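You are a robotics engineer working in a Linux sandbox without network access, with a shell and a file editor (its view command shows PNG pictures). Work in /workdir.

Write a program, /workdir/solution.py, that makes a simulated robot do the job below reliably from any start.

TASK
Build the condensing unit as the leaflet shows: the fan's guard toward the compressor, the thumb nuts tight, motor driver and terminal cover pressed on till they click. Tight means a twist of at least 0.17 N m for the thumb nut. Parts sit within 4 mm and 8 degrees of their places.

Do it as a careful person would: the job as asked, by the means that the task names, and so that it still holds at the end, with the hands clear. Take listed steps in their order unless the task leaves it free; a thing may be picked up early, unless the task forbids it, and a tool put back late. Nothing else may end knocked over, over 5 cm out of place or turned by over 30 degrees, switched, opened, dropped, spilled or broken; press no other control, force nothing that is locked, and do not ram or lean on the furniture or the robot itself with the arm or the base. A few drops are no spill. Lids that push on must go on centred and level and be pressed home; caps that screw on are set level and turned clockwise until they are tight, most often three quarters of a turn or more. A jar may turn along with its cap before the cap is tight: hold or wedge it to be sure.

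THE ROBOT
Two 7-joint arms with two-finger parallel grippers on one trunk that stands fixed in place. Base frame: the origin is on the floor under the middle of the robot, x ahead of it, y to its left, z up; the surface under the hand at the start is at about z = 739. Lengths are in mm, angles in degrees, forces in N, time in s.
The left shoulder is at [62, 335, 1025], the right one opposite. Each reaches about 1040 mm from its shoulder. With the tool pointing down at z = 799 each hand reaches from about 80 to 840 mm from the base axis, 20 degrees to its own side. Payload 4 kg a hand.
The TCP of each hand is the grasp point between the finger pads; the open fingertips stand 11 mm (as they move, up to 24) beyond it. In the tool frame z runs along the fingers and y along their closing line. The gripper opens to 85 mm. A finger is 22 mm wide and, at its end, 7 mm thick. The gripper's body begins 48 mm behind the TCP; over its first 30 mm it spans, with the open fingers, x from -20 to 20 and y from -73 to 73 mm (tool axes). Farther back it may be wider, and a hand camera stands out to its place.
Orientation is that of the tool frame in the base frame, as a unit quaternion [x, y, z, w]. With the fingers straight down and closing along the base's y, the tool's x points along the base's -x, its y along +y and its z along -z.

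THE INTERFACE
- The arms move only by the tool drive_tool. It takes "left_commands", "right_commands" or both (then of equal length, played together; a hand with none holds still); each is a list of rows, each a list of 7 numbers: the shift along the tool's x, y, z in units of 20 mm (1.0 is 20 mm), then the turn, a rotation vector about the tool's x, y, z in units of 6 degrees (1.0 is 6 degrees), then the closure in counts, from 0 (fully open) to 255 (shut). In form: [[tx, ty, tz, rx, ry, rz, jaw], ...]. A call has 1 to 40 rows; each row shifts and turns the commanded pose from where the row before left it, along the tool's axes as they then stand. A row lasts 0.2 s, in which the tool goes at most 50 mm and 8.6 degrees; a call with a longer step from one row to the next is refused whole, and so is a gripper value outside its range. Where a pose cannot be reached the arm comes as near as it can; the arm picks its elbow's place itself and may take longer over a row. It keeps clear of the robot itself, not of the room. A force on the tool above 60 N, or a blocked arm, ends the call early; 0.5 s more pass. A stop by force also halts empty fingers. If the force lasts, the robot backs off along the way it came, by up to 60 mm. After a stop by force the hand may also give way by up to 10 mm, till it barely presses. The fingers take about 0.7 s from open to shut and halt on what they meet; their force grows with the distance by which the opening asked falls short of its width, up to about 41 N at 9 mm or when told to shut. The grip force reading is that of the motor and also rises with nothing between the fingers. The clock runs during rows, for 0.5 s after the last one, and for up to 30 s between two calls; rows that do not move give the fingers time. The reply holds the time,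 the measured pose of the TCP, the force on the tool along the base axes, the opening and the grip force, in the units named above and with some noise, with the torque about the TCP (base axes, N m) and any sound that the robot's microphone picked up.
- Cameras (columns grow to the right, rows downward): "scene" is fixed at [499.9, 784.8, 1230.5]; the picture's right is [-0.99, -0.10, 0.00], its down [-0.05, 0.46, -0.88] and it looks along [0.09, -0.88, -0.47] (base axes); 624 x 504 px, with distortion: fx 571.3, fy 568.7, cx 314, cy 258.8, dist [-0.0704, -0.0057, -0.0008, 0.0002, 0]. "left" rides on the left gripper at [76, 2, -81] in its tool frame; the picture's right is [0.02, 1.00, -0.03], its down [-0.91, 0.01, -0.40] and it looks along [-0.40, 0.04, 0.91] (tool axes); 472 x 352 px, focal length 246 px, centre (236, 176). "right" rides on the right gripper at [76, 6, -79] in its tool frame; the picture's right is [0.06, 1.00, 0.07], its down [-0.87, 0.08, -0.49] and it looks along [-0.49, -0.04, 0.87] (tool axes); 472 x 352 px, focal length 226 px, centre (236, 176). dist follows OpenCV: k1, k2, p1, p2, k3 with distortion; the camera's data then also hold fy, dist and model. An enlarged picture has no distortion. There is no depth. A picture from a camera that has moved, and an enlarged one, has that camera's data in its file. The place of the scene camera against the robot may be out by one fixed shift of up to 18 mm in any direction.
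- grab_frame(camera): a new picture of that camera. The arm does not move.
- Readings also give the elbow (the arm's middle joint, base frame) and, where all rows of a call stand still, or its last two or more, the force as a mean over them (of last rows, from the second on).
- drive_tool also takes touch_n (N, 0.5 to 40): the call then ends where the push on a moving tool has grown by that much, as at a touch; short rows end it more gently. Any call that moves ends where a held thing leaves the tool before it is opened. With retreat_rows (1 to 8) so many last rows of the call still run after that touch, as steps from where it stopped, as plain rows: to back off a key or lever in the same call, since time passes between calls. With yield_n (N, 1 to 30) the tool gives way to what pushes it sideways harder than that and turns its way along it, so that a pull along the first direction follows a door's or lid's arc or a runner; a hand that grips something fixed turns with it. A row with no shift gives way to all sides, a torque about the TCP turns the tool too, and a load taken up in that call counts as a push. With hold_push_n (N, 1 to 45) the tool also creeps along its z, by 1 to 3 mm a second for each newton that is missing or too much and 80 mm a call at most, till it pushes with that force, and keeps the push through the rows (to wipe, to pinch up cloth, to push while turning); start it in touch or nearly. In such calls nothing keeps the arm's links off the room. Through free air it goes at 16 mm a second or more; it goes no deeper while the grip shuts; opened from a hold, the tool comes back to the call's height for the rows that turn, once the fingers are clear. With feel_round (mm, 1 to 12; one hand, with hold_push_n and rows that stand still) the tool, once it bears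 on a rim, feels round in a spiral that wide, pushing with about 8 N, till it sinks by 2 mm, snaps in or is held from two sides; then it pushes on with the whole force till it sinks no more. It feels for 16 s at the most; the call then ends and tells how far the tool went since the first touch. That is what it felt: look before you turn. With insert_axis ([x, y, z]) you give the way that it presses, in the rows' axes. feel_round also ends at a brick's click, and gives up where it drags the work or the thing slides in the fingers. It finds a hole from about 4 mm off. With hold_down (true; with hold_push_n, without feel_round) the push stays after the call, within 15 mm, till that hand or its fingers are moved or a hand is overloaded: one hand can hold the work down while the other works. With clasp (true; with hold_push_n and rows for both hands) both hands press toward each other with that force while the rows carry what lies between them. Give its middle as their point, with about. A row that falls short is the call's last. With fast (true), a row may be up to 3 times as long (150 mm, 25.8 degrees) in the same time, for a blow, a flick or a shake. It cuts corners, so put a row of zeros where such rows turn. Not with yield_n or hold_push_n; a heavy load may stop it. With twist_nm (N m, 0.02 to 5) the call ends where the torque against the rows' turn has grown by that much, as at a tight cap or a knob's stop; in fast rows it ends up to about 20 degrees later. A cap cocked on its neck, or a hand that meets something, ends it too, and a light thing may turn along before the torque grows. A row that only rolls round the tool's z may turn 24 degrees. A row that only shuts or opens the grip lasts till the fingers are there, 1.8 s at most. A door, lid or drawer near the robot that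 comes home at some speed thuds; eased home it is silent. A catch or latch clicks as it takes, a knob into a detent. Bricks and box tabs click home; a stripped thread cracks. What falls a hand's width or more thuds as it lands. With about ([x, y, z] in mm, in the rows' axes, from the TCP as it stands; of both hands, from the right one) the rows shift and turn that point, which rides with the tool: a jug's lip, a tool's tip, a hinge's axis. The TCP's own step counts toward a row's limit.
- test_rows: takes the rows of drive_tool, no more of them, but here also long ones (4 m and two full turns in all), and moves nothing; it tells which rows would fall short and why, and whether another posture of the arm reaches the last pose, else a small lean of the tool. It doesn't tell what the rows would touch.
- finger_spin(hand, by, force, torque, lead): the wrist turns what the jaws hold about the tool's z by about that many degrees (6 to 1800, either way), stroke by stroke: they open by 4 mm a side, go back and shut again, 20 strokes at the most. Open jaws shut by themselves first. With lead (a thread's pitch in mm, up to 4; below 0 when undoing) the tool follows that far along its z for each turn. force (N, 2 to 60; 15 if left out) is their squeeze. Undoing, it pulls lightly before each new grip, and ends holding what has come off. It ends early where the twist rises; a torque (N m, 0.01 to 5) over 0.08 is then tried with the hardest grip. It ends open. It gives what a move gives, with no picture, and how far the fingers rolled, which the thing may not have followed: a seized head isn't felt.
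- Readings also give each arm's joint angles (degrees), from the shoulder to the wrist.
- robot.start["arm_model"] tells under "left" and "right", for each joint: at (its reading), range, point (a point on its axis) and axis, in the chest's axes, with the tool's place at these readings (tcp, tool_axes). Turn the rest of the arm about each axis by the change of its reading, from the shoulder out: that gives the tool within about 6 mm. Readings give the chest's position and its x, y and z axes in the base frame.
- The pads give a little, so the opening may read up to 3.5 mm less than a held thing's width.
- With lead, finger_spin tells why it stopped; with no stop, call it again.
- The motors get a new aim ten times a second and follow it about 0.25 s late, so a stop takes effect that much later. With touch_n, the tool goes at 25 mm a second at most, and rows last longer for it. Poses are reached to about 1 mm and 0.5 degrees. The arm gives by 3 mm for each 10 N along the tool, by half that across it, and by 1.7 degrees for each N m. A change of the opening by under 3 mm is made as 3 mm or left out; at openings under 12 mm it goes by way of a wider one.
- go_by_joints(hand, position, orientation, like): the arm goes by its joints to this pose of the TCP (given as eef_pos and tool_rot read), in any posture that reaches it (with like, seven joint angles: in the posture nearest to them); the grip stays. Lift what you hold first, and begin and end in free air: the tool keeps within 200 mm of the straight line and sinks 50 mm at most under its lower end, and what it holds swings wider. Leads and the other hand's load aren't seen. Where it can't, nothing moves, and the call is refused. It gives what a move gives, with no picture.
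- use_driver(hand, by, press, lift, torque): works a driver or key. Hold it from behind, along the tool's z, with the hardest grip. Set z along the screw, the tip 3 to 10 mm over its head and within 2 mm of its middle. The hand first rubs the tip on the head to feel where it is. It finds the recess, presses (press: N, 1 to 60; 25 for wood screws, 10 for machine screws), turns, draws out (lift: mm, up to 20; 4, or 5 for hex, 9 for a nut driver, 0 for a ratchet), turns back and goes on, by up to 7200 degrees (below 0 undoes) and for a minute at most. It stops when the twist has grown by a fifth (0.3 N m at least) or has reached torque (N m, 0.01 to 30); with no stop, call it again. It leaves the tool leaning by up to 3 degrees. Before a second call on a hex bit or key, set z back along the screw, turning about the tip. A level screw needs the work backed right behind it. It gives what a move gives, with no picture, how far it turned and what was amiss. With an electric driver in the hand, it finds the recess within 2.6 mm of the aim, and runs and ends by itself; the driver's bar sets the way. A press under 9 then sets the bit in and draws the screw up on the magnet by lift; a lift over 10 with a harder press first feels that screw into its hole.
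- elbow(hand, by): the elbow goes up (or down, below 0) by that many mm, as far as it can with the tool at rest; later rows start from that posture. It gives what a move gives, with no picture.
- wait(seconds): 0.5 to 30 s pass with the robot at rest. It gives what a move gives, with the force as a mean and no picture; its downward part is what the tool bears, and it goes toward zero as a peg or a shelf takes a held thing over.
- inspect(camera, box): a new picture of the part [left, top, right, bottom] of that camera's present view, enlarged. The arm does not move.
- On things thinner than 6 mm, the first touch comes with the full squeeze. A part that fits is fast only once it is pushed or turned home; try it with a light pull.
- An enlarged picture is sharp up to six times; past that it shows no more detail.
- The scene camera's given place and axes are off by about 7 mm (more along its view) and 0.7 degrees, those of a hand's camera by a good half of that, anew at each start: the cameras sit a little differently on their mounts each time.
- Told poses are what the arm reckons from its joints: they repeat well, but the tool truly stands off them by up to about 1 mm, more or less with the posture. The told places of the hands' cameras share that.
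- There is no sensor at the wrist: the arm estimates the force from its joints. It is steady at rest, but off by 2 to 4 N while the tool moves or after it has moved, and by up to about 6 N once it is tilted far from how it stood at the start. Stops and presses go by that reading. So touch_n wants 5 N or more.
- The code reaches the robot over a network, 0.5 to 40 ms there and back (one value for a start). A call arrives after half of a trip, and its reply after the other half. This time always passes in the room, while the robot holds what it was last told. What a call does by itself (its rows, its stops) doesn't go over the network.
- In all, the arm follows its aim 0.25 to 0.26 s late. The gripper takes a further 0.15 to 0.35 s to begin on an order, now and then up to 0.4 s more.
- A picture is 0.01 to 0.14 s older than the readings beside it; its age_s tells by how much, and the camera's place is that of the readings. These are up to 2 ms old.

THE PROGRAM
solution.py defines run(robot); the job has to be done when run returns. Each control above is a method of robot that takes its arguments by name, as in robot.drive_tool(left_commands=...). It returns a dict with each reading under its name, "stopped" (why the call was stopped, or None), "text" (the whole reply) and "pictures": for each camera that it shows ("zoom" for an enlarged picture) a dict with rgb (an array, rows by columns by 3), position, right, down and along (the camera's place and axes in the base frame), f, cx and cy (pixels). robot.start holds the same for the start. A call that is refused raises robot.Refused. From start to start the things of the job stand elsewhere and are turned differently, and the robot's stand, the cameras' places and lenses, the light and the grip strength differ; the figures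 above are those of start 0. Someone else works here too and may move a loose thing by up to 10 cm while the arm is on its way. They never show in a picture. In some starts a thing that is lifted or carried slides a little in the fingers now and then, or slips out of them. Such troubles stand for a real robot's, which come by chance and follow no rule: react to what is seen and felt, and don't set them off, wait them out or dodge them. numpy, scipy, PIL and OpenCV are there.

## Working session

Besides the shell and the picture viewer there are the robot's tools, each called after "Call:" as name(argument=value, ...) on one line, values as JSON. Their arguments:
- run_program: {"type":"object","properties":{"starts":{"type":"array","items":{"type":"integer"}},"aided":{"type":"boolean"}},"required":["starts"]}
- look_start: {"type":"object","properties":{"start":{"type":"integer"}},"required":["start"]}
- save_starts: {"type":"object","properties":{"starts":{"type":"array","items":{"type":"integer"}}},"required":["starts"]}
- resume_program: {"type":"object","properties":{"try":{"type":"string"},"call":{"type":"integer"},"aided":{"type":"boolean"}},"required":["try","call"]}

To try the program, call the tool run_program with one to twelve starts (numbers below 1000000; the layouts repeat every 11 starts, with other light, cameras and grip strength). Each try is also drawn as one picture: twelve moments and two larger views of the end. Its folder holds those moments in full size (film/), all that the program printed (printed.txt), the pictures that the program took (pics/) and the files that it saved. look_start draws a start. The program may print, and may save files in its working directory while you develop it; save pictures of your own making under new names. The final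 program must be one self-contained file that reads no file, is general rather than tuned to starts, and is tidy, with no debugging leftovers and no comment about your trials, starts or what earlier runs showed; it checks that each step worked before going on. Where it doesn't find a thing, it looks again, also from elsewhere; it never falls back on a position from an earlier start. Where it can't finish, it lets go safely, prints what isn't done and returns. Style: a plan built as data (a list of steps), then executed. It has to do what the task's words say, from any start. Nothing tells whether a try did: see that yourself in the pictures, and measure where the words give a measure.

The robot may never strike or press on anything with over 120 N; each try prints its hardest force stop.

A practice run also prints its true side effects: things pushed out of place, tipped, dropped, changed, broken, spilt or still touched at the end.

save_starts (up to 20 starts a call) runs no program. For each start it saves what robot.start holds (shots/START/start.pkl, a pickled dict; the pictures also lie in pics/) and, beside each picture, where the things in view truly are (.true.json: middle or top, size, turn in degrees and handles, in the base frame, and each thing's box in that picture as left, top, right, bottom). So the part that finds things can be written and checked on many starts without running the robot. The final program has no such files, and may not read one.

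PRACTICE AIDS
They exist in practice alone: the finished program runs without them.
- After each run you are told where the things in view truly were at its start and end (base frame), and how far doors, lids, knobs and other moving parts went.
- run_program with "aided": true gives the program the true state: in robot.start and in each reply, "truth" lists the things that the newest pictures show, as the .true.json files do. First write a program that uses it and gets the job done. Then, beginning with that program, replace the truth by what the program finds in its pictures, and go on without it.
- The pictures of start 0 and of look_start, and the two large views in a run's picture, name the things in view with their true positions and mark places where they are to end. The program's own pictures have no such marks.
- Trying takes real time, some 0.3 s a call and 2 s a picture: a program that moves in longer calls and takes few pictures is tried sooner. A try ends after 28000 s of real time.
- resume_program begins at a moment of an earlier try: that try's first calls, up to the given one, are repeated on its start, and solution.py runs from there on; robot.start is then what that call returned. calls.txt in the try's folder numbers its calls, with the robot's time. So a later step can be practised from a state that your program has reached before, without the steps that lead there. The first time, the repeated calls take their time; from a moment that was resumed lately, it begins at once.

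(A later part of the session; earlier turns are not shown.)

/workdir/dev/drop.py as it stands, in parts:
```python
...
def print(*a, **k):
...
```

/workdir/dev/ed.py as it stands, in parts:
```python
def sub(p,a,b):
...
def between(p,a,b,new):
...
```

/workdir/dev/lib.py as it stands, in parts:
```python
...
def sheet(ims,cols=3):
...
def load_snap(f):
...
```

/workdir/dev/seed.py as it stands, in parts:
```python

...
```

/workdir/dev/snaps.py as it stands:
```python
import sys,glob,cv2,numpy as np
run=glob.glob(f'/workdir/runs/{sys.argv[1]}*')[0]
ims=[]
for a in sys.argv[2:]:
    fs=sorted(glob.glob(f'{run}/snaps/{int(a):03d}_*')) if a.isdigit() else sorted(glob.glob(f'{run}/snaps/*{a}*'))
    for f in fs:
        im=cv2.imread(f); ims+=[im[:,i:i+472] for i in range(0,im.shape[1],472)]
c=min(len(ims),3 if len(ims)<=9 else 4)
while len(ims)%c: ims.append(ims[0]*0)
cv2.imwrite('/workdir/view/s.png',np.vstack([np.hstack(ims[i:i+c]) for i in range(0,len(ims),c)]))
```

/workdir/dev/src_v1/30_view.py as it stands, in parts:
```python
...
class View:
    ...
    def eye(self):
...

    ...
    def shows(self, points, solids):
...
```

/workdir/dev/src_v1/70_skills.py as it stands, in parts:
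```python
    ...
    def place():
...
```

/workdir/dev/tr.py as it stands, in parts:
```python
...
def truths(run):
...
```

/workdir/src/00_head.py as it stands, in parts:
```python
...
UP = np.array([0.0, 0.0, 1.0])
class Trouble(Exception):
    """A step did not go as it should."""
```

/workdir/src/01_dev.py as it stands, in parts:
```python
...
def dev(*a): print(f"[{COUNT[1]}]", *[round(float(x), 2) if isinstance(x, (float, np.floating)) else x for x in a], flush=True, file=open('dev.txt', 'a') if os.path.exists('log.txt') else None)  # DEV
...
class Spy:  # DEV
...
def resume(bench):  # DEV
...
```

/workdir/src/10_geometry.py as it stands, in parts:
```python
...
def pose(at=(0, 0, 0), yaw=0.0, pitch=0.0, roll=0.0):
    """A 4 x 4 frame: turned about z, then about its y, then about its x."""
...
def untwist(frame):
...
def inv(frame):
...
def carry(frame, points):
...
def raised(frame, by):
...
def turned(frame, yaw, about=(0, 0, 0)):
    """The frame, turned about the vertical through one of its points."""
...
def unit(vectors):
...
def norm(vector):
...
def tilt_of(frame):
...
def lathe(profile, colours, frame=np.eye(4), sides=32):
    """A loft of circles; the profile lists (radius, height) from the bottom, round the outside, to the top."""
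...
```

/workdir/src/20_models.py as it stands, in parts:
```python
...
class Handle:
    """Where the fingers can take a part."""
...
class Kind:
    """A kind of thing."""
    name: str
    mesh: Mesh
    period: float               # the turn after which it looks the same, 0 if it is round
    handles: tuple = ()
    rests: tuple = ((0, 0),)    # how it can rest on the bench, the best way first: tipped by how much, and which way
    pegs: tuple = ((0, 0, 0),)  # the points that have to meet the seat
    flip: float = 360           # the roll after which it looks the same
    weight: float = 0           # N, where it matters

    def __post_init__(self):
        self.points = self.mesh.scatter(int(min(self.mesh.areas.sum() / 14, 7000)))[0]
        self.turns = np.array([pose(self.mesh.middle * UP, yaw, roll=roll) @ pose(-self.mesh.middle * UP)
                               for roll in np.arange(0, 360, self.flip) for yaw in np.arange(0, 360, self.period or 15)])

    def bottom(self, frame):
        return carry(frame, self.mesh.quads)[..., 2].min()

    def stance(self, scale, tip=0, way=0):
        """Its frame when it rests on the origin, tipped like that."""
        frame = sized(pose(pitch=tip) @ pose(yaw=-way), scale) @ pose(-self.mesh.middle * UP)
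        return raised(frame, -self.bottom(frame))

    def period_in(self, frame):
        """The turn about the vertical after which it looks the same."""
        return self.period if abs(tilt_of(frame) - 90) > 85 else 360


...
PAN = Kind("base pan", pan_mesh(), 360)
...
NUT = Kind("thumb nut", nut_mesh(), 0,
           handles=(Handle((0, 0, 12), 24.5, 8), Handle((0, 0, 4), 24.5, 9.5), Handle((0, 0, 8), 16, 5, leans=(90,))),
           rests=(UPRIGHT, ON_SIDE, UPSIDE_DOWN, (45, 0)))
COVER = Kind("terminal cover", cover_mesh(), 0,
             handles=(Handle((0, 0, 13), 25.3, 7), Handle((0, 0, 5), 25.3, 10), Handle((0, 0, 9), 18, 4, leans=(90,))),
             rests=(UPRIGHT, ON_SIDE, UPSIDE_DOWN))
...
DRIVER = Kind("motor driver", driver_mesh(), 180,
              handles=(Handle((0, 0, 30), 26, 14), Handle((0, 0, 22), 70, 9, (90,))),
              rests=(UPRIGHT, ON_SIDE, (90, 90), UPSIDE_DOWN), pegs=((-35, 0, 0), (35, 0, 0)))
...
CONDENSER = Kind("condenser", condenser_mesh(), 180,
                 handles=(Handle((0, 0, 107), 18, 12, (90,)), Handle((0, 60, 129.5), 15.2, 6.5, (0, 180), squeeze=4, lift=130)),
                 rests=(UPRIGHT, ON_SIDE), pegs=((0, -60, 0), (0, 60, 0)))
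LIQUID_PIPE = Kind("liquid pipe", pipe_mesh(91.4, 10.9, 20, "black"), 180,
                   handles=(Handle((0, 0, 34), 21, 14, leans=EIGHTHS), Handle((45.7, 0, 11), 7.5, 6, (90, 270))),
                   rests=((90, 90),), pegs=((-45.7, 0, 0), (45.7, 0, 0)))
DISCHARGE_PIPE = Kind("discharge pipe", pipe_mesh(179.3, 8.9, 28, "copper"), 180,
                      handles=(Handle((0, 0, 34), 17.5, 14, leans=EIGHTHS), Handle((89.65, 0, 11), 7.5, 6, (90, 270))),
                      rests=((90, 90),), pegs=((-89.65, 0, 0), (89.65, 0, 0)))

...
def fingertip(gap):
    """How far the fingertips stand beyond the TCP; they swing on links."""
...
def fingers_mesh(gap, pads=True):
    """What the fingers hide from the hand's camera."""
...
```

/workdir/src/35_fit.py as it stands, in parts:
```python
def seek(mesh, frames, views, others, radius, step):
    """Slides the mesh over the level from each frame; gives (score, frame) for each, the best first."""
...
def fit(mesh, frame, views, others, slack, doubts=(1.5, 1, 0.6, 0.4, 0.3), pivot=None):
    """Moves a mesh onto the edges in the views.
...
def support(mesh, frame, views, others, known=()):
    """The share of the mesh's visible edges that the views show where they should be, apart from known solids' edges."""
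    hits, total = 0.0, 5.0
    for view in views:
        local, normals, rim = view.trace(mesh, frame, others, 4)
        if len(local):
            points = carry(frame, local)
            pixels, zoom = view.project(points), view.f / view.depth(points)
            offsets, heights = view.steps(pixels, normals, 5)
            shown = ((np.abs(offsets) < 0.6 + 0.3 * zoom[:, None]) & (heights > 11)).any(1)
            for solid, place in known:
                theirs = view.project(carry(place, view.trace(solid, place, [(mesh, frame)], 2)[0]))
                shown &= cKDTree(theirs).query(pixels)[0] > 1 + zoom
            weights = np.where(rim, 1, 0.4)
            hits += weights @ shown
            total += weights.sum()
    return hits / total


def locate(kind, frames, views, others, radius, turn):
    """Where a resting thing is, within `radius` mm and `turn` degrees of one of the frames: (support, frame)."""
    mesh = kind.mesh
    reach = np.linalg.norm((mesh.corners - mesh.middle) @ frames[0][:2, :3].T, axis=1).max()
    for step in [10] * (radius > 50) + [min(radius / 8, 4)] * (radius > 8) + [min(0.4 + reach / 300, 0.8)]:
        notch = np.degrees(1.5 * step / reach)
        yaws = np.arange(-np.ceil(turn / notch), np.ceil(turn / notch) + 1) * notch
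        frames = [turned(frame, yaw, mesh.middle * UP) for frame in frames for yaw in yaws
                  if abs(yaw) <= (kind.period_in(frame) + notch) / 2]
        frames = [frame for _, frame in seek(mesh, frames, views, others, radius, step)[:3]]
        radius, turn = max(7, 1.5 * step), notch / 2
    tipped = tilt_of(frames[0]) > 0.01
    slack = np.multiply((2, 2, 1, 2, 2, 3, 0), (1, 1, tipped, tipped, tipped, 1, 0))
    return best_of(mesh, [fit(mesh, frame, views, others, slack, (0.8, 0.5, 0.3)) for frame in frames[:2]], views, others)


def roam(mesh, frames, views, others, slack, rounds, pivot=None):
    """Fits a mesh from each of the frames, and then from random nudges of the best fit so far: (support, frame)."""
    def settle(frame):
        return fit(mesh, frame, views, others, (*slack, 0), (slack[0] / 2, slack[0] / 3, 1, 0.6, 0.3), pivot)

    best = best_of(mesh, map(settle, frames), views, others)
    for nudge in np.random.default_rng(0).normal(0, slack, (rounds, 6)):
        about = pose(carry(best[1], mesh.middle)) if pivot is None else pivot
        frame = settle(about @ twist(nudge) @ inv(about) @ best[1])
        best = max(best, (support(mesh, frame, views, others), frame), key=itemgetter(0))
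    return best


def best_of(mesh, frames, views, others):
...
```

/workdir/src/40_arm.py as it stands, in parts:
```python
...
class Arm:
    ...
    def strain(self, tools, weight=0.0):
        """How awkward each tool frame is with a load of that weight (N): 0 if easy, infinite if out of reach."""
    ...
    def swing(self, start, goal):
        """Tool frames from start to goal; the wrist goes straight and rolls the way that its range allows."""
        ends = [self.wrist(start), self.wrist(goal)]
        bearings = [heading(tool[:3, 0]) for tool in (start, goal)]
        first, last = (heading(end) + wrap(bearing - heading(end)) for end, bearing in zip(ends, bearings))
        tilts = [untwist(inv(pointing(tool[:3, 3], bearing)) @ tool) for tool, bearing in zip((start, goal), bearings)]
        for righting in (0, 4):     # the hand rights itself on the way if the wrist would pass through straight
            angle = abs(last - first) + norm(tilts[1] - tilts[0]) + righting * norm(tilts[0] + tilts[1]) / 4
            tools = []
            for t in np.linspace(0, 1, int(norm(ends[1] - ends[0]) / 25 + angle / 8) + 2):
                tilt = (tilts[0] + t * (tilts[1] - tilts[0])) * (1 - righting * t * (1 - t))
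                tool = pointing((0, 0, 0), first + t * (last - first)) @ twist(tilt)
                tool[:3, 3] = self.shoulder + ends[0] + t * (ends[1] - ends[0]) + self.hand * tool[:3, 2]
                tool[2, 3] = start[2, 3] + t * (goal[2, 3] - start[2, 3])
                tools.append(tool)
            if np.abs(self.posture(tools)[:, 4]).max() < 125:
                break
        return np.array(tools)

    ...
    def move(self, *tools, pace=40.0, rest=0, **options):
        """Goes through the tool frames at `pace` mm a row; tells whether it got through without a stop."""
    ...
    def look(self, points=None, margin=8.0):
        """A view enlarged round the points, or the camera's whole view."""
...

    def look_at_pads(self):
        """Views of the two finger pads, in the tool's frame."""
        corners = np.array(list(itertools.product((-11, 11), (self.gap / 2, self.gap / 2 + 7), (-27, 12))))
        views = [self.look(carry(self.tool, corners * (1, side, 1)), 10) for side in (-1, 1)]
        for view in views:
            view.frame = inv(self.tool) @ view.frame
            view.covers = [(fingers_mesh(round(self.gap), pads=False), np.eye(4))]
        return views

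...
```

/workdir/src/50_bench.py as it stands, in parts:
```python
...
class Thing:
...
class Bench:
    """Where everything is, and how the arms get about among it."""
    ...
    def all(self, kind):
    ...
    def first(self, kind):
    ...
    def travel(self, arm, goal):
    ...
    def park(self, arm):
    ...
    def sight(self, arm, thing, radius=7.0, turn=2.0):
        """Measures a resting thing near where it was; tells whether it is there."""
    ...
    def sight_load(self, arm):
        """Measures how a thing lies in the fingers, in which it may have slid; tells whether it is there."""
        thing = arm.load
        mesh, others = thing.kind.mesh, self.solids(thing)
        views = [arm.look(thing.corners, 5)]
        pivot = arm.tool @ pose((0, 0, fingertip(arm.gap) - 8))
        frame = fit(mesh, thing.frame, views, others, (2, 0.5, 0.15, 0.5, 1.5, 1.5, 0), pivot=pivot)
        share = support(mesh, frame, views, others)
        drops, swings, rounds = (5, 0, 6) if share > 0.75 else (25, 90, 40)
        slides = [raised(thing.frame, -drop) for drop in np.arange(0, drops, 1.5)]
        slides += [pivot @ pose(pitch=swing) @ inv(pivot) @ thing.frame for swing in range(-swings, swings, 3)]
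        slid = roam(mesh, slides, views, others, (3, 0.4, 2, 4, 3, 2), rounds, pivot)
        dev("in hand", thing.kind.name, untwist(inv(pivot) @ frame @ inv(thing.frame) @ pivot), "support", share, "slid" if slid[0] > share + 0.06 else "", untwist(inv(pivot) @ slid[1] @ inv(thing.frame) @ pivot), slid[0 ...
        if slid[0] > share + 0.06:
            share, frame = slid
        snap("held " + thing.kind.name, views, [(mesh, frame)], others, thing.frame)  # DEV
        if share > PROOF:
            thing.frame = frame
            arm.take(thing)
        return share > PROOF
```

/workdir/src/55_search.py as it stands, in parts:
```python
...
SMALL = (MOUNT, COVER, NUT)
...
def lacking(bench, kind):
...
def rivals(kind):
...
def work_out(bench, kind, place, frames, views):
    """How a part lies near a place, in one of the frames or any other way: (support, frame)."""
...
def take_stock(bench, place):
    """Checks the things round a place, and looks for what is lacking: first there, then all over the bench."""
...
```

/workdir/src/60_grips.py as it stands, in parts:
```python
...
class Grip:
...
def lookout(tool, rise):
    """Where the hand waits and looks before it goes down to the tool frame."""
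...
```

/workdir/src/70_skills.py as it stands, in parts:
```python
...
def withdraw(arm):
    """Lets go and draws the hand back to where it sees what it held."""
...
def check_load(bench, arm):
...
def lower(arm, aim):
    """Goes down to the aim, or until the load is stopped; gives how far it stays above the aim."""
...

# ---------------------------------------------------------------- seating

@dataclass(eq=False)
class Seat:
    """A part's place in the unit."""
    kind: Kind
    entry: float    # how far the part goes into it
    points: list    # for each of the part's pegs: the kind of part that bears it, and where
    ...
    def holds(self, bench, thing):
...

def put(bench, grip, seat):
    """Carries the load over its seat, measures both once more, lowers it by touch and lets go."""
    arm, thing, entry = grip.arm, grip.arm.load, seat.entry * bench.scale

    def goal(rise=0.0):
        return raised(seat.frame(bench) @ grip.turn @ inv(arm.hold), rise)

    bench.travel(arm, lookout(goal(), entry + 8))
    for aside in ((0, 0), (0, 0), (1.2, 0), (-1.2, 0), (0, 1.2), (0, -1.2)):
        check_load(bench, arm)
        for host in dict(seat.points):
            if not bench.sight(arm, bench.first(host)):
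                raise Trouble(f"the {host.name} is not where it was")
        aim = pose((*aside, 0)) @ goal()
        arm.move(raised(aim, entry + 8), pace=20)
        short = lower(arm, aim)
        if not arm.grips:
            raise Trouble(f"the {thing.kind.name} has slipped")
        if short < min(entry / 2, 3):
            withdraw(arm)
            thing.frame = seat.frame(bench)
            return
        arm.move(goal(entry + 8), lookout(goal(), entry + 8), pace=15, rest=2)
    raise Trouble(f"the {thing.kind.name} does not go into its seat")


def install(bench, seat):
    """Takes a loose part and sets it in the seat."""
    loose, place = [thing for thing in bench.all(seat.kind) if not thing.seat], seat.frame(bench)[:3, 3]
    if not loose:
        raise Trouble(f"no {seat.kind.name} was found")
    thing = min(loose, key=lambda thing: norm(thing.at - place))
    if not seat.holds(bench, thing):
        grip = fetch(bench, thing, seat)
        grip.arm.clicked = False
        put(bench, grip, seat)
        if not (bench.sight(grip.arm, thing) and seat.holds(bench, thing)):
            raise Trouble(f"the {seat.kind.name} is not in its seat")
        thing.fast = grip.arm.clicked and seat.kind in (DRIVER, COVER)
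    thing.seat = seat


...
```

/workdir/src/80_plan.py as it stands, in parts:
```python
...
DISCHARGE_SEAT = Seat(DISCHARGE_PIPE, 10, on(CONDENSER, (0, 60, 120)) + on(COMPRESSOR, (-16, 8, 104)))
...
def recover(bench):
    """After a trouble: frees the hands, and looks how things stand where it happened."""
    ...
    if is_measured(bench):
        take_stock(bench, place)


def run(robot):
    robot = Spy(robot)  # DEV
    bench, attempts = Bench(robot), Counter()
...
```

```bash
cd /workdir && cat > /tmp/e1.py <<'EOF'
exec(open('/workdir/dev/ed.py').read())
sub('20_models.py','''    weight: float = 0           # N, where it matters
''','''    weight: float = 0           # N, where it matters
    slender: bool = False       # it can roll between the pads, and its ends need a closer look
''')
sub('20_models.py','''                   rests=((90, 90),), pegs=((-45.7, 0, 0), (45.7, 0, 0)))''','''                   rests=((90, 90),), pegs=((-45.7, 0, 0), (45.7, 0, 0)), slender=True)''')
sub('20_models.py','''pegs=((-89.65, 0, 0), (89.65, 0, 0)))''','''pegs=((-89.65, 0, 0), (89.65, 0, 0)), slender=True)''')
sub('20_models.py','''        self.turns = np.array([pose(self.mesh.middle * UP, yaw, roll=roll) @ pose(-self.mesh.middle * UP)
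                               for roll in np.arange(0, 360, self.flip) for yaw in np.arange(0, 360, self.period or 15)])
''','''        rolls, yaws = np.arange(0, 360, self.flip), np.arange(0, 360, self.period or 15)
        self.turns = np.array([pose(self.mesh.middle * UP, yaw, roll=roll) @ pose(-self.mesh.middle * UP)
                               for roll in rolls for yaw in yaws])
''')
sub('20_models.py','''                 handles=(Handle((0, 0, 107), 18, 12, (90,)), Handle((0, 60, 129.5), 15.2, 6.5, (0, 180), squeeze=4, lift=130)),''','''                 handles=(Handle((0, 0, 107), 18, 12, (90,)),
                          Handle((0, 60, 129.5), 15.2, 6.5, (0, 180), squeeze=4, lift=130)),''')
sub('35_fit.py','''    """The share of the mesh's visible edges that the views show where they should be, apart from known solids' edges."""''','''    """The share of the mesh's visible edges that show where they should, and are not those of a known solid."""''')
between('35_fit.py','def locate(','def roam(','''def locate(kind, frames, views, others, radius, turn):
    """Where a resting thing is, within `radius` mm and `turn` degrees of one of the frames: (support, frame)."""
    mesh, tipped = kind.mesh, tilt_of(frames[0]) > 0.01
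    reach = np.linalg.norm((mesh.corners - mesh.middle) @ frames[0][:2, :3].T, axis=1).max()
    sidelong = unit(views[0].eye - carry(frames[0], mesh.middle))[2] < 0.6
    if sidelong:
        frames = [raised(frame, by) for frame in frames for by in (-1.5, 0, 1.5)]
    for step in [10] * (radius > 50) + [min(radius / 8, 4)] * (radius > 8) + [min(0.4 + reach / 300, 0.8)]:
        notch = np.degrees(1.5 * step / reach)
        yaws = np.arange(-np.ceil(turn / notch), np.ceil(turn / notch) + 1) * notch
        frames = [turned(frame, yaw, mesh.middle * UP) for frame in frames for yaw in yaws
                  if abs(yaw) <= (kind.period_in(frame) + notch) / 2]
        frames = [frame for _, frame in seek(mesh, frames, views, others, radius, step)[:3]]
        radius, turn = max(7, 1.5 * step), notch / 2
    slack = np.multiply((2, 2, 1, 2, 2, 3, 0), (1, 1, tipped or sidelong, tipped, tipped, 1, 0))
    frames = [fit(mesh, frame, views, others, slack, (0.8, 0.5, 0.3)) for frame in frames[:2]]
    return best_of(mesh, frames, views, others)


''')
sub('40_arm.py','''        """Tool frames from start to goal; the wrist goes straight and rolls the way that its range allows."""''','''        """Tool frames from start to goal; the load, or else the wrist, goes straight, and rolls within its range."""''')
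sub('40_arm.py','''                tool[:3, 3] = self.shoulder + ends[0] + t * (ends[1] - ends[0]) + self.hand * tool[:3, 2]
                tool[2, 3] = start[2, 3] + t * (goal[2, 3] - start[2, 3])
''','''                tool[:3, 3] = (start + t * (goal - start))[:3, 3]
                if not self.load:
                    tool[:2, 3] = (self.shoulder + ends[0] + t * (ends[1] - ends[0]) + self.hand * tool[:3, 2])[:2]
''')
sub('40_arm.py','''    def look_at_pads(self):''','''    def clear_view(self, tool, place):
        """The tool frame, shifted on its level till the camera sees a place past the fingers and their load."""
        def cost(shifted):
            return norm(shifted - tool) + 1.5 * norm((shifted @ self.mount)[:2, 3] - place[:2])

        ring = lathe([(6, 0), (16, 0)], "", pose(place), 8)[0].reshape(-1, 3)
        solids = [(fingers_mesh(round(self.gap)), np.eye(4)), (self.load.kind.mesh, self.hold)]
        tools = sorted((pose((x, y, 0)) @ tool for x, y in itertools.product(range(-160, 161, 20), repeat=2)), key=cost)
        self.lens.frame = self.mount
        return next((shifted for shifted, strain in zip(tools, self.strain(tools))
                     if np.isfinite(strain) and self.lens.shows(carry(inv(shifted), ring), solids).all()), tool)

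    def look_at_pads(self):''')
sub('50_bench.py','''        views = [arm.look(thing.corners, 5)]
        pivot = arm.tool @ pose((0, 0, fingertip(arm.gap) - 8))
        frame = fit(mesh, thing.frame, views, others, (2, 0.5, 0.15, 0.5, 1.5, 1.5, 0), pivot=pivot)
''','''        views, roll = [arm.look(thing.corners, 5)], 0.5
        if thing.kind.slender:
            peg = max(thing.kind.pegs, key=lambda peg: carry(arm.hold, peg)[0])
            views, roll = views + [arm.look(carry(thing.frame, [peg, peg + mesh.high * UP]), 15)], 2
        pivot = arm.tool @ pose((0, 0, fingertip(arm.gap) - 8))
        frame = fit(mesh, thing.frame, views, others, (2, 0.5, 0.15, roll, 1.5, 1.5, 0), pivot=pivot)
''')
between('70_skills.py','def put(','def install(','''def put(bench, grip, seat):
    """Carries the load over its seat, measures both once more, lowers it by touch and lets go."""
    arm, thing, entry = grip.arm, grip.arm.load, seat.entry * bench.scale

    def goal(rise=0.0):
        return raised(seat.frame(bench) @ grip.turn @ inv(arm.hold), rise)

    bench.travel(arm, lookout(goal(), entry + 8))
    for aside in FEELING:
        check_load(bench, arm)
        for kind, point in dict(seat.points).items():
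            host = bench.first(kind)
            if kind is not PAN:
                mouth = carry(host.frame, point) + entry * UP
                arm.move(arm.clear_view(lookout(goal(), entry + 8), mouth), pace=25, rest=2)
            if not bench.sight(arm, host):
                raise Trouble(f"the {kind.name} is not where it was")
        arm.move(goal(entry + 8), pace=20, rest=2)
        if thing.kind.slender:
            check_load(bench, arm)
        aim = pose((*aside, 0)) @ goal()
        arm.move(raised(aim, entry + 6))
        short = lower(arm, aim) if arm.grips else entry
        if not arm.grips:
            raise Trouble(f"the {thing.kind.name} has slipped")
        if short < min(entry / 2, 3):
            withdraw(arm)
            thing.frame = seat.frame(bench)
            return
        arm.move(goal(entry + 8), lookout(goal(), entry + 8), pace=15, rest=2)
    raise Trouble(f"the {thing.kind.name} does not go into its seat")


''')
sub('70_skills.py','''# ---------------------------------------------------------------- seating

''','''# ---------------------------------------------------------------- seating

# How far beside the measured place a part is tried, if it does not go in.
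FEELING = (0, 0), (0, 0), (1.3, 0), (-1.3, 0), (0, 1.3), (0, -1.3), (1.8, 1.8), (-1.8, -1.8), (1.8, -1.8), (-1.8, 1.8)


''')
sub('70_skills.py','''    if not seat.holds(bench, thing):
        grip = fetch''','''    clips = seat.kind in (DRIVER, COVER)
    if not ((clips or seat.kind is NUT) and seat.holds(bench, thing)):     # these may have caught already
        grip = fetch''')
sub('70_skills.py','''grip.arm.clicked and seat.kind in (DRIVER, COVER)''','''grip.arm.clicked and clips''')
sub('80_plan.py','''        take_stock(bench, place)
''','''        take_stock(bench, place)
    for arm in bench.arms:
        if arm.wound:
            bench.park(arm)
''')
EOF
python3 /tmp/e1.py && cat > dev/y3.py <<'EOF'
def run(robot):
    robot = Spy(robot); bench = Bench(robot); resume(bench)
    arm, other = bench.arms; thing = arm.load; seat = DISCHARGE_SEAT
    turn = min(thing.kind.turns, key=lambda t: norm(untwist(inv(arm.tool) @ seat.frame(bench) @ t @ inv(arm.hold))[3:]))
    put(bench, Grip(0, arm, turn), seat)
    dev(bench.sight(arm, thing), seat.holds(bench, thing))
    for _ in range(2):
        install(bench, seat); thing.seat = None
EOF
dev/build.sh "dev/state11.py dev/y3.py"
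```

```text
2052 solution.py
```

Call:
resume_program(try="021_start11", call=373, aided=true)

```text
start 11: the program ran to its end; ended at 754 s after 66 calls; force stops 0; side effects: none; picture: runs/031_start11/film.png
truly, at the start (base frame, mm): compressor mount middle [553.0, -300.0, 746.0], turned -79.0 degrees; compressor mount middle [604.0, -345.0, 746.0], turned -85.0 degrees; compressor mount middle [514.0, -421.0, 746.0], turned -91.0 degrees; small compressor middle [696.0, -388.0, 792.0], turned -118.0 degrees; guarded fan middle [699.0, 115.0, 782.0], turned -120.0 degrees; finned condenser middle [689.0, 255.0, 806.0], turned 88.0 degrees; small receiver middle [751.0, 195.0, 806.0], turned -68.0 degrees; discharge pipe middle [691.0, 315.0, 764.0], turned 178.0 degrees; liquid pipe middle [636.0, 195.0, 765.0], turned 178.0 degrees; thumb nut middle [481.0, -259.0, 746.0], turned -94.0 degrees; thumb nut middle [607.0, -547.0, 746.0], turned -70.0 degrees; thumb nut middle [555.0, -381.0, 746.0], turned -90.0 degrees; terminal cover middle [498.0, -304.0, 747.0], turned -121.0 degrees; motor driver middle [708.0, -522.0, 762.0], turned -25.0 degrees; parts board middle [689.0, 251.0, 746.0], turned -92.0 degrees; base pan middle [742.0, -101.0, 759.0], turned -80.0 degrees
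truly, at the end (base frame, mm): compressor mount middle [732.0, -243.0, 758.0], turned -55.0 degrees; compressor mount middle [754.0, -144.0, 758.0], turned -22.0 degrees; compressor mount middle [658.0, -175.0, 758.0], turned -55.0 degrees; small compressor middle [719.0, -201.0, 819.0], turned -73.0 degrees; guarded fan middle [674.0, -50.0, 793.0], turned -72.0 degrees; finned condenser middle [664.0, -19.0, 811.0], turned 107.0 degrees; small receiver middle [609.0, -122.0, 811.0], turned -68.0 degrees; discharge pipe middle [718.0, -86.0, 883.0], turned 90.0 degrees; liquid pipe middle [587.0, 120.0, 748.0], turned 75.0 degrees; thumb nut middle [754.0, -145.0, 784.0], turned 1.0 degrees; thumb nut middle [657.0, -175.0, 784.0], turned -43.0 degrees; thumb nut middle [731.0, -243.0, 784.0], turned 179.0 degrees; terminal cover middle [712.0, -199.0, 852.0], turned -62.0 degrees; motor driver middle [639.0, -244.0, 774.0], turned -73.0 degrees; base pan middle [676.0, -122.0, 759.0], turned -73.0 degrees; parts board middle [689.0, 251.0, 746.0], turned -92.0 degrees
```

```bash
cd /workdir; sed -E 's/ +/ /g' runs/031_start11/dev.txt | cut -c1-200; python3 dev/snaps.py 031 1 2 3 4 5 7
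```

```text
[378] in hand discharge pipe [-0.59 0.26 0.01 1.4 -0.07 0.13] support 0.87 [-0.75 -0.39 0.51 9.64 0.85 2.89] 0.92
[380] sight condenser [664.82 -19.24 751.1 ] -72.75 moved [-0.22 0.3 -0. -0. 0. 0.04] support 0.91
[382] sight compressor [ 715.64 -186.46 766.12] -72.93 moved [ 0.03 0.37 -0. -0. -0. -0.18] support 0.84
[385] in hand discharge pipe [ 0.64 -0.05 -0. -0.41 0.69 -0.07] support 0.82 slid [ 0.14 -0.56 0.23 4.84 0.71 1.83] 0.95
[387] down [0.05 0.31 0.21] [-0.9 -0.2 2. ]
[390] sight discharge pipe [718.7 -85.83 863.73] -89.94 moved [-0.39 0.2 -0. 0. -0. 0.13] support 0.88
[390] True True
[390] grip discharge pipe ('right', 0, 18, 18, 0.0, 2.0, 1.9)
[395] sight discharge pipe [718.15 -86.51 863.73] -89.45 moved [ 0.68 -0.55 0. -0. 0. 0.49] support 0.75
[398] gripped -0.93 29.7 [ 1.07 -0.38 -0.22 -0.07 0.39 -0.12] [0.1 3.2 0.7]
[401] in hand discharge pipe [ 0.6 0.05 -0.01 -0.13 0.44 0.07] support 0.92 [ 0.89 -0.02 -1.06 0.06 0.01 0.18] 0.96
[404] in hand discharge pipe [ 0.26 -0.41 0.01 0.19 -0.47 0.1 ] support 0.96 [ 0.13 -0.39 0.13 0.13 -0.25 0.06] 0.96
[406] sight condenser [663.98 -19.62 751.1 ] -72.55 moved [ 0.11 -0.91 0. -0. 0. 0.2 ] support 0.94
[408] sight compressor [ 714.77 -187.29 766.12] -72.62 moved [ 0.54 -1.07 -0. 0. 0. 0.31] support 0.72
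[411] in hand discharge pipe [ 0.15 0.01 -0.01 0.02 0.04 -0.25] support 0.91 [ 0.44 -0.06 -0.73 0.1 -0.47 -0.17] 0.94
[413] down [0.68 0.56 0.22] [ 0.1 -0.1 0.9]
[416] sight discharge pipe [718.28 -86.7 863.73] -89.12 moved [-0.02 0.71 -0. -0. 0. 0.97] support 0.75
[416] grip discharge pipe ('right', 0, 18, 18, 0.0, 2.1, 1.8)
[418] sight discharge pipe [718.11 -86.87 863.73] -90.0 moved [ 0.17 -0.17 0. 0. 0. -0.88] support 0.75
[421] gripped -0.93 29.7 [-0.02 0.59 0.06 -0.31 -0.1 -0.13] [-0.4 -0.2 -0.6]
[424] in hand discharge pipe [ 0.37 0.9 -0.02 1.43 0.13 0.6 ] support 0.95 [ 0.71 0.91 -0.58 1.53 -0.54 0.64] 0.96
[427] in hand discharge pipe [-0.09 -0.08 0.01 0.44 0.27 0.16] support 0.94 [-0.36 -0.1 0.59 0.43 0.75 0.18] 0.93
[429] sight condenser [664.4 -19.21 751.1 ] -72.7 moved [-0.26 0.53 -0. 0. -0. -0.16] support 0.88
[431] sight compressor [ 714.54 -187.39 766.12] -73.04 moved [ 0.02 -0.25 0. -0. -0. -0.42] support 0.76
[434] in hand discharge pipe [ 0.03 0.05 -0.02 -0.38 -0.27 -0.37] support 0.93 [ 0.34 0.01 -0.57 -0.36 -0.83 -0.33] 0.95
[436] down [-0.22 0.14 0.05] [0.7 1.5 0.1]
[439] sight discharge pipe [717.81 -87.02 863.73] -90.14 moved [ 0.37 0.06 0. -0. 0. 0.14] support 0.73
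```

View /workdir/view/s.png

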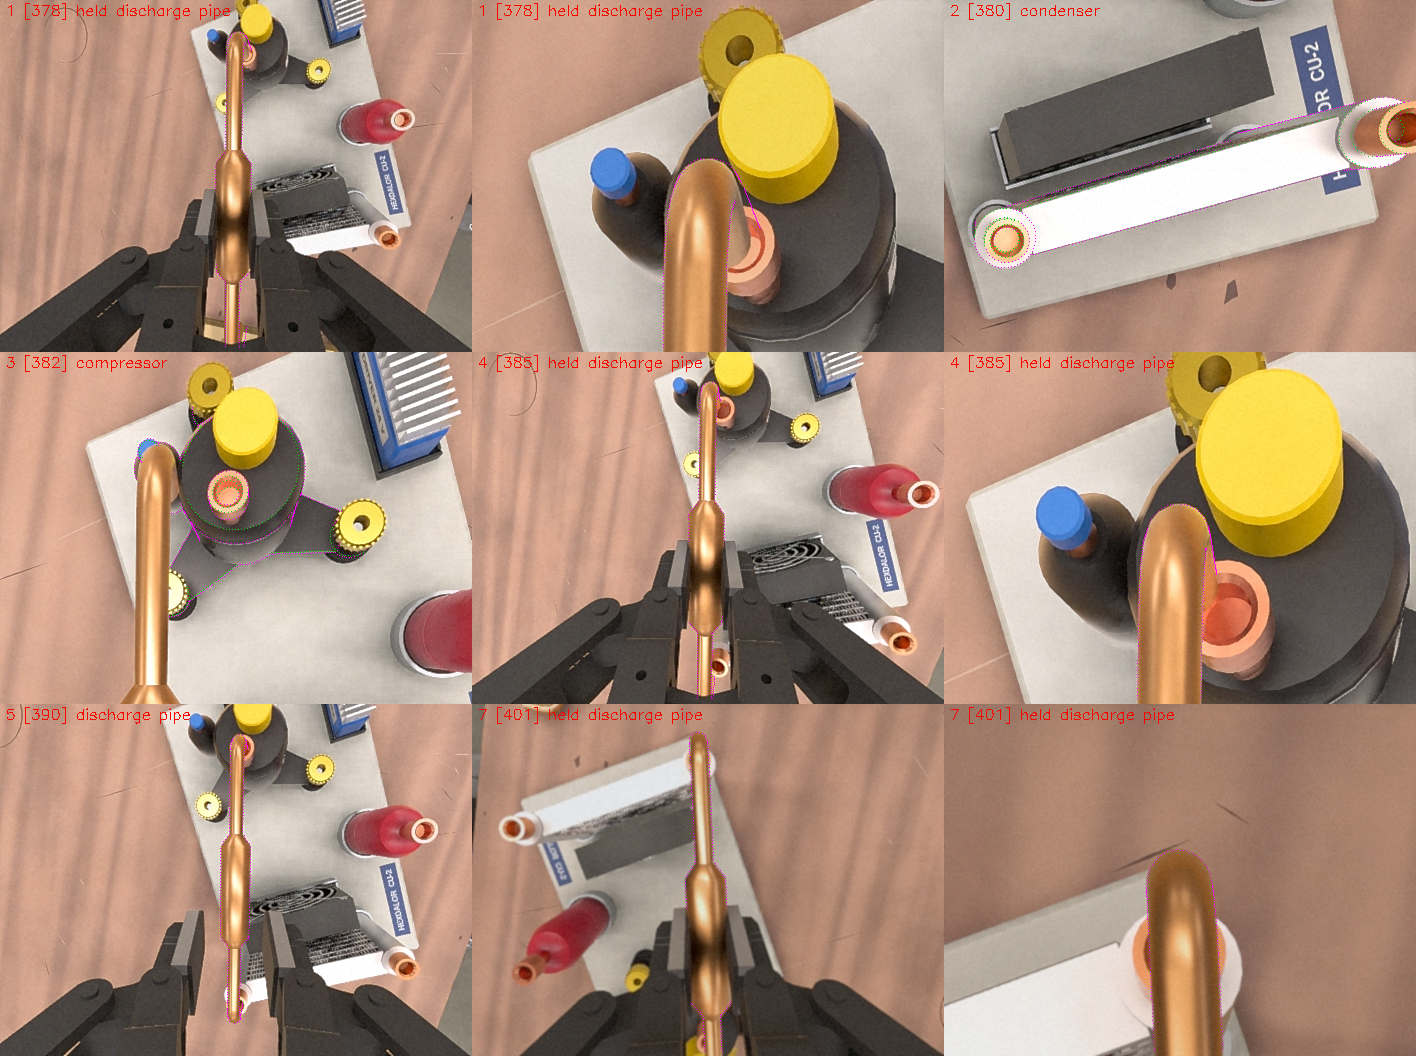

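```bash
cd /workdir && ls runs/02[23]*/snaps/*examine* | wc -l; grep -h "examine" runs/02[23]*/dev.txt | sed -E 's/ +/ /g' | head -5; python3 - <<'EOF'
import sys; sys.path.insert(0,'/workdir/dev')
from tr import truths
T=truths('023_start0'); print(len(T)); print(T[100][:2]); print(T[100][2][0])
EOF
for r in runs/023*; do echo $r; grep -v "stopped on" $r/printed.txt | cut -c1-150; done
```

```text
168
[110] examine mount [ 663.89 -298.15 793.62] -> mount [ 655.03 -294.53 753.48] tilt 90.61 bottom 0.0 support 0.75
[185] examine mount [ 591.92 -288.46 789.4 ] -> mount [ 565.04 -297.62 747.94] tilt 0.0 bottom 0.0 support 0.83
[227] examine mount [ 514.92 -421.78 782.93] -> mount [ 514.32 -421.41 747.94] tilt 0.0 bottom 0.0 support 0.93
[278] examine compressor [ 697.55 -385.57 823.91] -> compressor [ 685.53 -381.25 793.88] tilt 0.0 bottom 0.0 support 0.82
[315] examine thumb nut [ 632.74 -204.44 871.41] -> mount [ 603.03 -210.77 754.51] tilt 99.81 bottom 0.0 support 0.66
745
(101, 'drive_tool')
{'name': 'compressor mount', 'centre': [553.0, -300.0, 746.0], 'size': [24.0, 24.0, 15.0], 'yaw': -79.0, 'tilt': 0, 'foot_top_z': [739.0, 754.0]}
runs/023_start0
Trouble with 'set thumb nut 1': the thumb nut has slipped.
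Trouble with 'set thumb nut 2': the fingers did not get hold of the thumb nut.
Trouble with 'set thumb nut 2': the fingers did not get hold of the thumb nut.
Trouble with 'set thumb nut 2': the fingers did not get hold of the thumb nut.
GIVEN UP set thumb nut 2
Trouble with 'set thumb nut 3': the fingers did not get hold of the thumb nut.
Trouble with 'set thumb nut 3': the fingers did not get hold of the thumb nut.
Trouble with 'set the terminal cover': no terminal cover was found.
Trouble with 'set the terminal cover': the hands can't move the terminal cover as it lies.
Trouble with 'set the terminal cover': the hands can't move the terminal cover as it lies.
GIVEN UP set the terminal cover
Traceback (most recent call last):
  File "solution.py", line 1985, in run
    action(bench, *arguments)
    ~~~~~~^^^^^^^^^^^^^^^^^^^
  File "solution.py", line 1762, in press_home
    grip = Grips(bench, thing, thing.frame).best(thing.frame, 25)
                               ^^^^^^^^^^^
AttributeError: 'NoneType' object has no attribute 'frame'
runs/023_start1
The condensing unit is built.
runs/023_start2
Trouble with 'set the discharge pipe': the discharge pipe does not go into its seat.
The condensing unit is built.
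runs/023_start3
Trouble with 'set thumb nut 2': the fingers did not get hold of the thumb nut.
Trouble with 'set thumb nut 2': the fingers did not get hold of the thumb nut.
Trouble with 'set the liquid pipe': the receiver is not where it was.
Trouble with 'set the liquid pipe': the receiver is not where it was.
Trouble with 'set the discharge pipe': the discharge pipe did not stay where it was set down.
The condensing unit is built.
runs/023_start7
Trouble with 'set the compressor': the compressor is not where it was.
Trouble with 'set thumb nut 3': the hands can't move the thumb nut as it lies.
Trouble with 'set thumb nut 3': the hands can't move the thumb nut as it lies.
Trouble with 'set thumb nut 3': the hands can't move the thumb nut as it lies.
Trouble with 'set thumb nut 3': the hands can't move the thumb nut as it lies.
GIVEN UP set thumb nut 3
Trouble with 'set the terminal cover': the terminal cover does not go into its seat.
Trouble with 'set the terminal cover': the terminal cover does not go into its seat.
Trouble with 'set the terminal cover': the terminal cover does not go into its seat.
GIVEN UP set the terminal cover
Traceback (most recent call last):
  File "solution.py", line 1985, in run
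    action(bench, *arguments)
    ~~~~~~^^^^^^^^^^^^^^^^^^^
  File "solution.py", line 1762, in press_home
    grip = Grips(bench, thing, thing.frame).best(thing.frame, 25)
                               ^^^^^^^^^^^
AttributeError: 'NoneType' object has no attribute 'frame'
runs/023_start9
Trouble with 'set the discharge pipe': the discharge pipe has slipped.
The condensing unit is built.
```

```bash
cd /workdir && cat > dev/ex_test.py <<'EOF'
exec(open('/workdir/dev/lib.py').read())
sys.path.insert(0,'/workdir/dev')
from tr import truths
from multiprocessing import Pool
cv2.setNumThreads(1)
def dev(*a): pass
def one(p):
    run=p.split('/')[-3]; n,call=map(int,os.path.basename(p).split('_')[:2])
    D=pickle.load(open(os.path.dirname(p)+f'/{n:03d}.pkl','rb'))
    kind,T,seed_,views,others,tool,gap=load_snap(os.path.dirname(p)+f'/{n:03d}.pkl')
    S=pickle.load(open(sorted(glob.glob(f'/workdir/runs/{run}/states/*.pkl'),key=os.path.getsize)[-1],'rb'))
    b=Bench.__new__(Bench); b.level,b.scale=S[1],S[2]; b.things=[Thing(globals()[k],F) for k,F in D['others']]
    tr=[t for c,_,ts in truths(run) if c==call for t in ts]
    place=carry(seed_,kind.mesh.middle)
    frames=[raised(seed_,-drop) for drop in np.arange(0,min(kind.bottom(seed_)-b.level+4,90),9)]
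    t0=time.time()
    share,F,k=choose(b,kind,place,frames,views)
    mine=[t for t in tr if any(t['name'].endswith(r.name) for r in rivals(kind)) and all(norm(t['centre']-x.middle)>9 for x in b.things) and norm((t['centre']-place)[:2])<60]
    t=min(mine,key=lambda t:norm(t['centre']-carry(F,k.mesh.middle)),default=None)
    if share>0.62:
        tl=min(abs(tilt_of(F@u)-t['tilt']) for u in k.turns) if t else 0
        res='ok' if t and t['name'].endswith(k.name) and norm(t['centre']-carry(F,k.mesh.middle))<(5 if k in SMALL else 14) and tl<12 else 'WRONG'
    else: res='miss' if t and norm((t['centre']-place)[:2])<28 else 'none'
    return res,f"{res} {run} {n} {k.name} {share:.2f} tilt {tilt_of(F):.0f} bot {k.bottom(F)-b.level:.0f} | {t and (t['name'],np.round(t['centre']-carry(F,k.mesh.middle)),t['tilt'],round(norm((t['centre']-place)[:2])))} {time.time()-t0:.0f}s"
if 'choose' not in globals():
    def choose(bench,kind,place,frames,views):
        return max(((*work_out(bench, rival, place, frames, views), rival) for rival in rivals(kind) if lacking(bench, rival)), key=itemgetter(0))
if __name__=='__main__':
    ps=sorted(p for pat in sys.argv[1:] for p in glob.glob(f'/workdir/runs/{pat}'))
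    R=Pool(2).map(one,ps,1)
    print(Counter(r[0] for r in R)); print('\n'.join(r[1] for r in R if r[0] in ('WRONG','miss')))
    open('/workdir/dev/ex_last.txt','w').write('\n'.join(r[1] for r in R))
EOF
export OMP_NUM_THREADS=1 OPENBLAS_NUM_THREADS=1; time python3 dev/ex_test.py '023*/snaps/*examine*'
```

```text
Still running in the background as job /tmp/bash_jobs.1000/b679e675e73c (pid 7666).
```

```bash
cd /workdir && cat /tmp/bash_jobs.1000/b679e675e73c/std*; grep ^ok dev/ex_last.txt | awk '{print $NF}' | sort -n | tr '\n' ' '; echo; grep ^ok dev/ex_last.txt | grep -oE " 0\.[0-9]+ tilt" | awk '{print $1}' | sort -n | tr '\n' ' '; echo;  grep ^none dev/ex_last.txt | grep -oE " 0\.[0-9]+ tilt" | awk '{print $1}' | sort -n | tr '\n' ' '
```

```text
real	16m39.817s
user	32m21.854s
sys	0m24.794s
Counter({'ok': 72, 'none': 55, 'WRONG': 15, 'miss': 2})
WRONG 023_start0 117 thumb nut 0.86 tilt 179 bot 0 | None 8s
miss 023_start0 196 terminal cover 0.00 tilt 36 bot 101 | ('terminal cover', array([ 0., -1., -1.]), 90, 16) 8s
WRONG 023_start0 203 terminal cover 0.92 tilt 140 bot 43 | None 6s
WRONG 023_start0 210 terminal cover 0.84 tilt 61 bot 44 | None 6s
WRONG 023_start1 106 thumb nut 0.89 tilt 178 bot 0 | None 8s
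WRONG 023_start1 127 thumb nut 0.88 tilt 179 bot 0 | None 9s
WRONG 023_start2 116 thumb nut 0.71 tilt 38 bot 12 | ('thumb nut', array([ 1., -1.,  1.]), 156, 1) 12s
miss 023_start3 250 discharge pipe 0.59 tilt 94 bot 0 | ('discharge pipe', array([3., 0., 1.]), 92, 2) 9s
WRONG 023_start7 98 thumb nut 0.74 tilt 24 bot 6 | None 10s
WRONG 023_start7 110 thumb nut 0.63 tilt 72 bot 6 | None 12s
WRONG 023_start7 111 thumb nut 0.82 tilt 0 bot 13 | None 11s
WRONG 023_start7 117 thumb nut 0.85 tilt 179 bot 0 | None 8s
WRONG 023_start7 157 motor driver 0.88 tilt 91 bot 13 | None 44s
WRONG 023_start7 178 terminal cover 0.83 tilt 0 bot 0 | None 4s
WRONG 023_start7 196 terminal cover 0.82 tilt 0 bot 0 | None 4s
WRONG 023_start7 214 terminal cover 0.83 tilt 0 bot 0 | None 4s
WRONG 023_start7 232 terminal cover 0.83 tilt 0 bot 0 | None 4s
4s 4s 4s 4s 4s 5s 5s 5s 5s 5s 5s 5s 5s 5s 5s 5s 5s 5s 5s 5s 5s 5s 5s 6s 6s 7s 7s 7s 7s 7s 7s 7s 7s 7s 7s 7s 7s 8s 8s 8s 8s 8s 8s 9s 9s 9s 9s 9s 9s 9s 9s 9s 11s 11s 12s 12s 13s 14s 20s 21s 22s 51s 52s 52s 53s 54s 57s 57s 60s 60s 63s 64s 
0.70 0.71 0.71 0.75 0.76 0.77 0.79 0.79 0.80 0.80 0.80 0.80 0.81 0.81 0.81 0.81 0.82 0.82 0.82 0.82 0.83 0.83 0.83 0.84 0.84 0.84 0.85 0.85 0.85 0.86 0.86 0.86 0.87 0.87 0.87 0.88 0.88 0.88 0.88 0.88 0.88 0.88 0.88 0.89 0.89 0.89 0.89 0.90 0.90 0.90 0.90 0.90 0.90 0.90 0.90 0.90 0.90 0.90 0.91 0.91 0.92 0.92 0.93 0.93 0.93 0.94 0.94 0.95 0.95 0.96 0.96 0.97 
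0.00 0.00 0.00 0.00 0.00 0.00 0.00 0.00 0.00 0.00 0.00 0.00 0.00 0.00 0.00 0.00 0.00 0.00 0.00 0.00 0.00 0.00 0.00 0.00 0.00 0.00 0.00 0.00 0.00 0.00 0.00 0.00 0.00 0.00 0.00 0.00 0.00 0.00 0.00 0.00 0.00 0.00 0.00 0.00 0.00 0.00 0.00 0.00 0.43 0.51 0.52 0.53 0.57 0.57 0.61 
```

```bash
cd /workdir && cat > dev/y5.py <<'EOF'
exec(open('/workdir/dev/lib.py').read())
sys.path.insert(0,'/workdir/dev')
from tr import truths
ims=[]
for l in open('/workdir/dev/ex_last.txt'):
    w=l.split()
    if w[0] in('WRONG','miss') and not (w[1].endswith('7') and int(w[2])>180):
        p=glob.glob(f'/workdir/runs/{w[1]}/snaps/{int(w[2]):03d}_*')[0]; call=int(os.path.basename(p).split('_')[1])
        kind,T,seed_,views,others,tool,gap=load_snap(f'/workdir/runs/{w[1]}/snaps/{int(w[2]):03d}.pkl')
        tr=[t for c,_,ts in truths(w[1]) if call-6<=c<=call for t in ts]
        m=carry(T,kind.mesh.middle); t=min([t for t in tr if t['name'].endswith(kind.name)] or tr,key=lambda t:norm(t['centre']-m))
        print(w[:3],m,t['name'],t['centre'],t['tilt'],t['size'])
        ims.append(cv2.resize(cv2.imread(p)[:,472:944],(354,264),interpolation=cv2.INTER_AREA))
cv2.imwrite('/workdir/view/s.png',sheet(ims,4))
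EOF
python3 dev/y5.py
```

```text
Traceback (most recent call last):
  File "/workdir/dev/y5.py", line 11, in <module>
    m=carry(T,kind.mesh.middle); t=min([t for t in tr if t['name'].endswith(kind.name)] or tr,key=lambda t:norm(t['centre']-m))
                                   ~~~^^^^^^^^^^^^^^^^^^^^^^^^^^^^^^^^^^^^^^^^^^^^^^^^^^^^^^^^^^^^^^^^^^^^^^^^^^^^^^^^^^^^^^^^^
ValueError: min() iterable argument is empty
```

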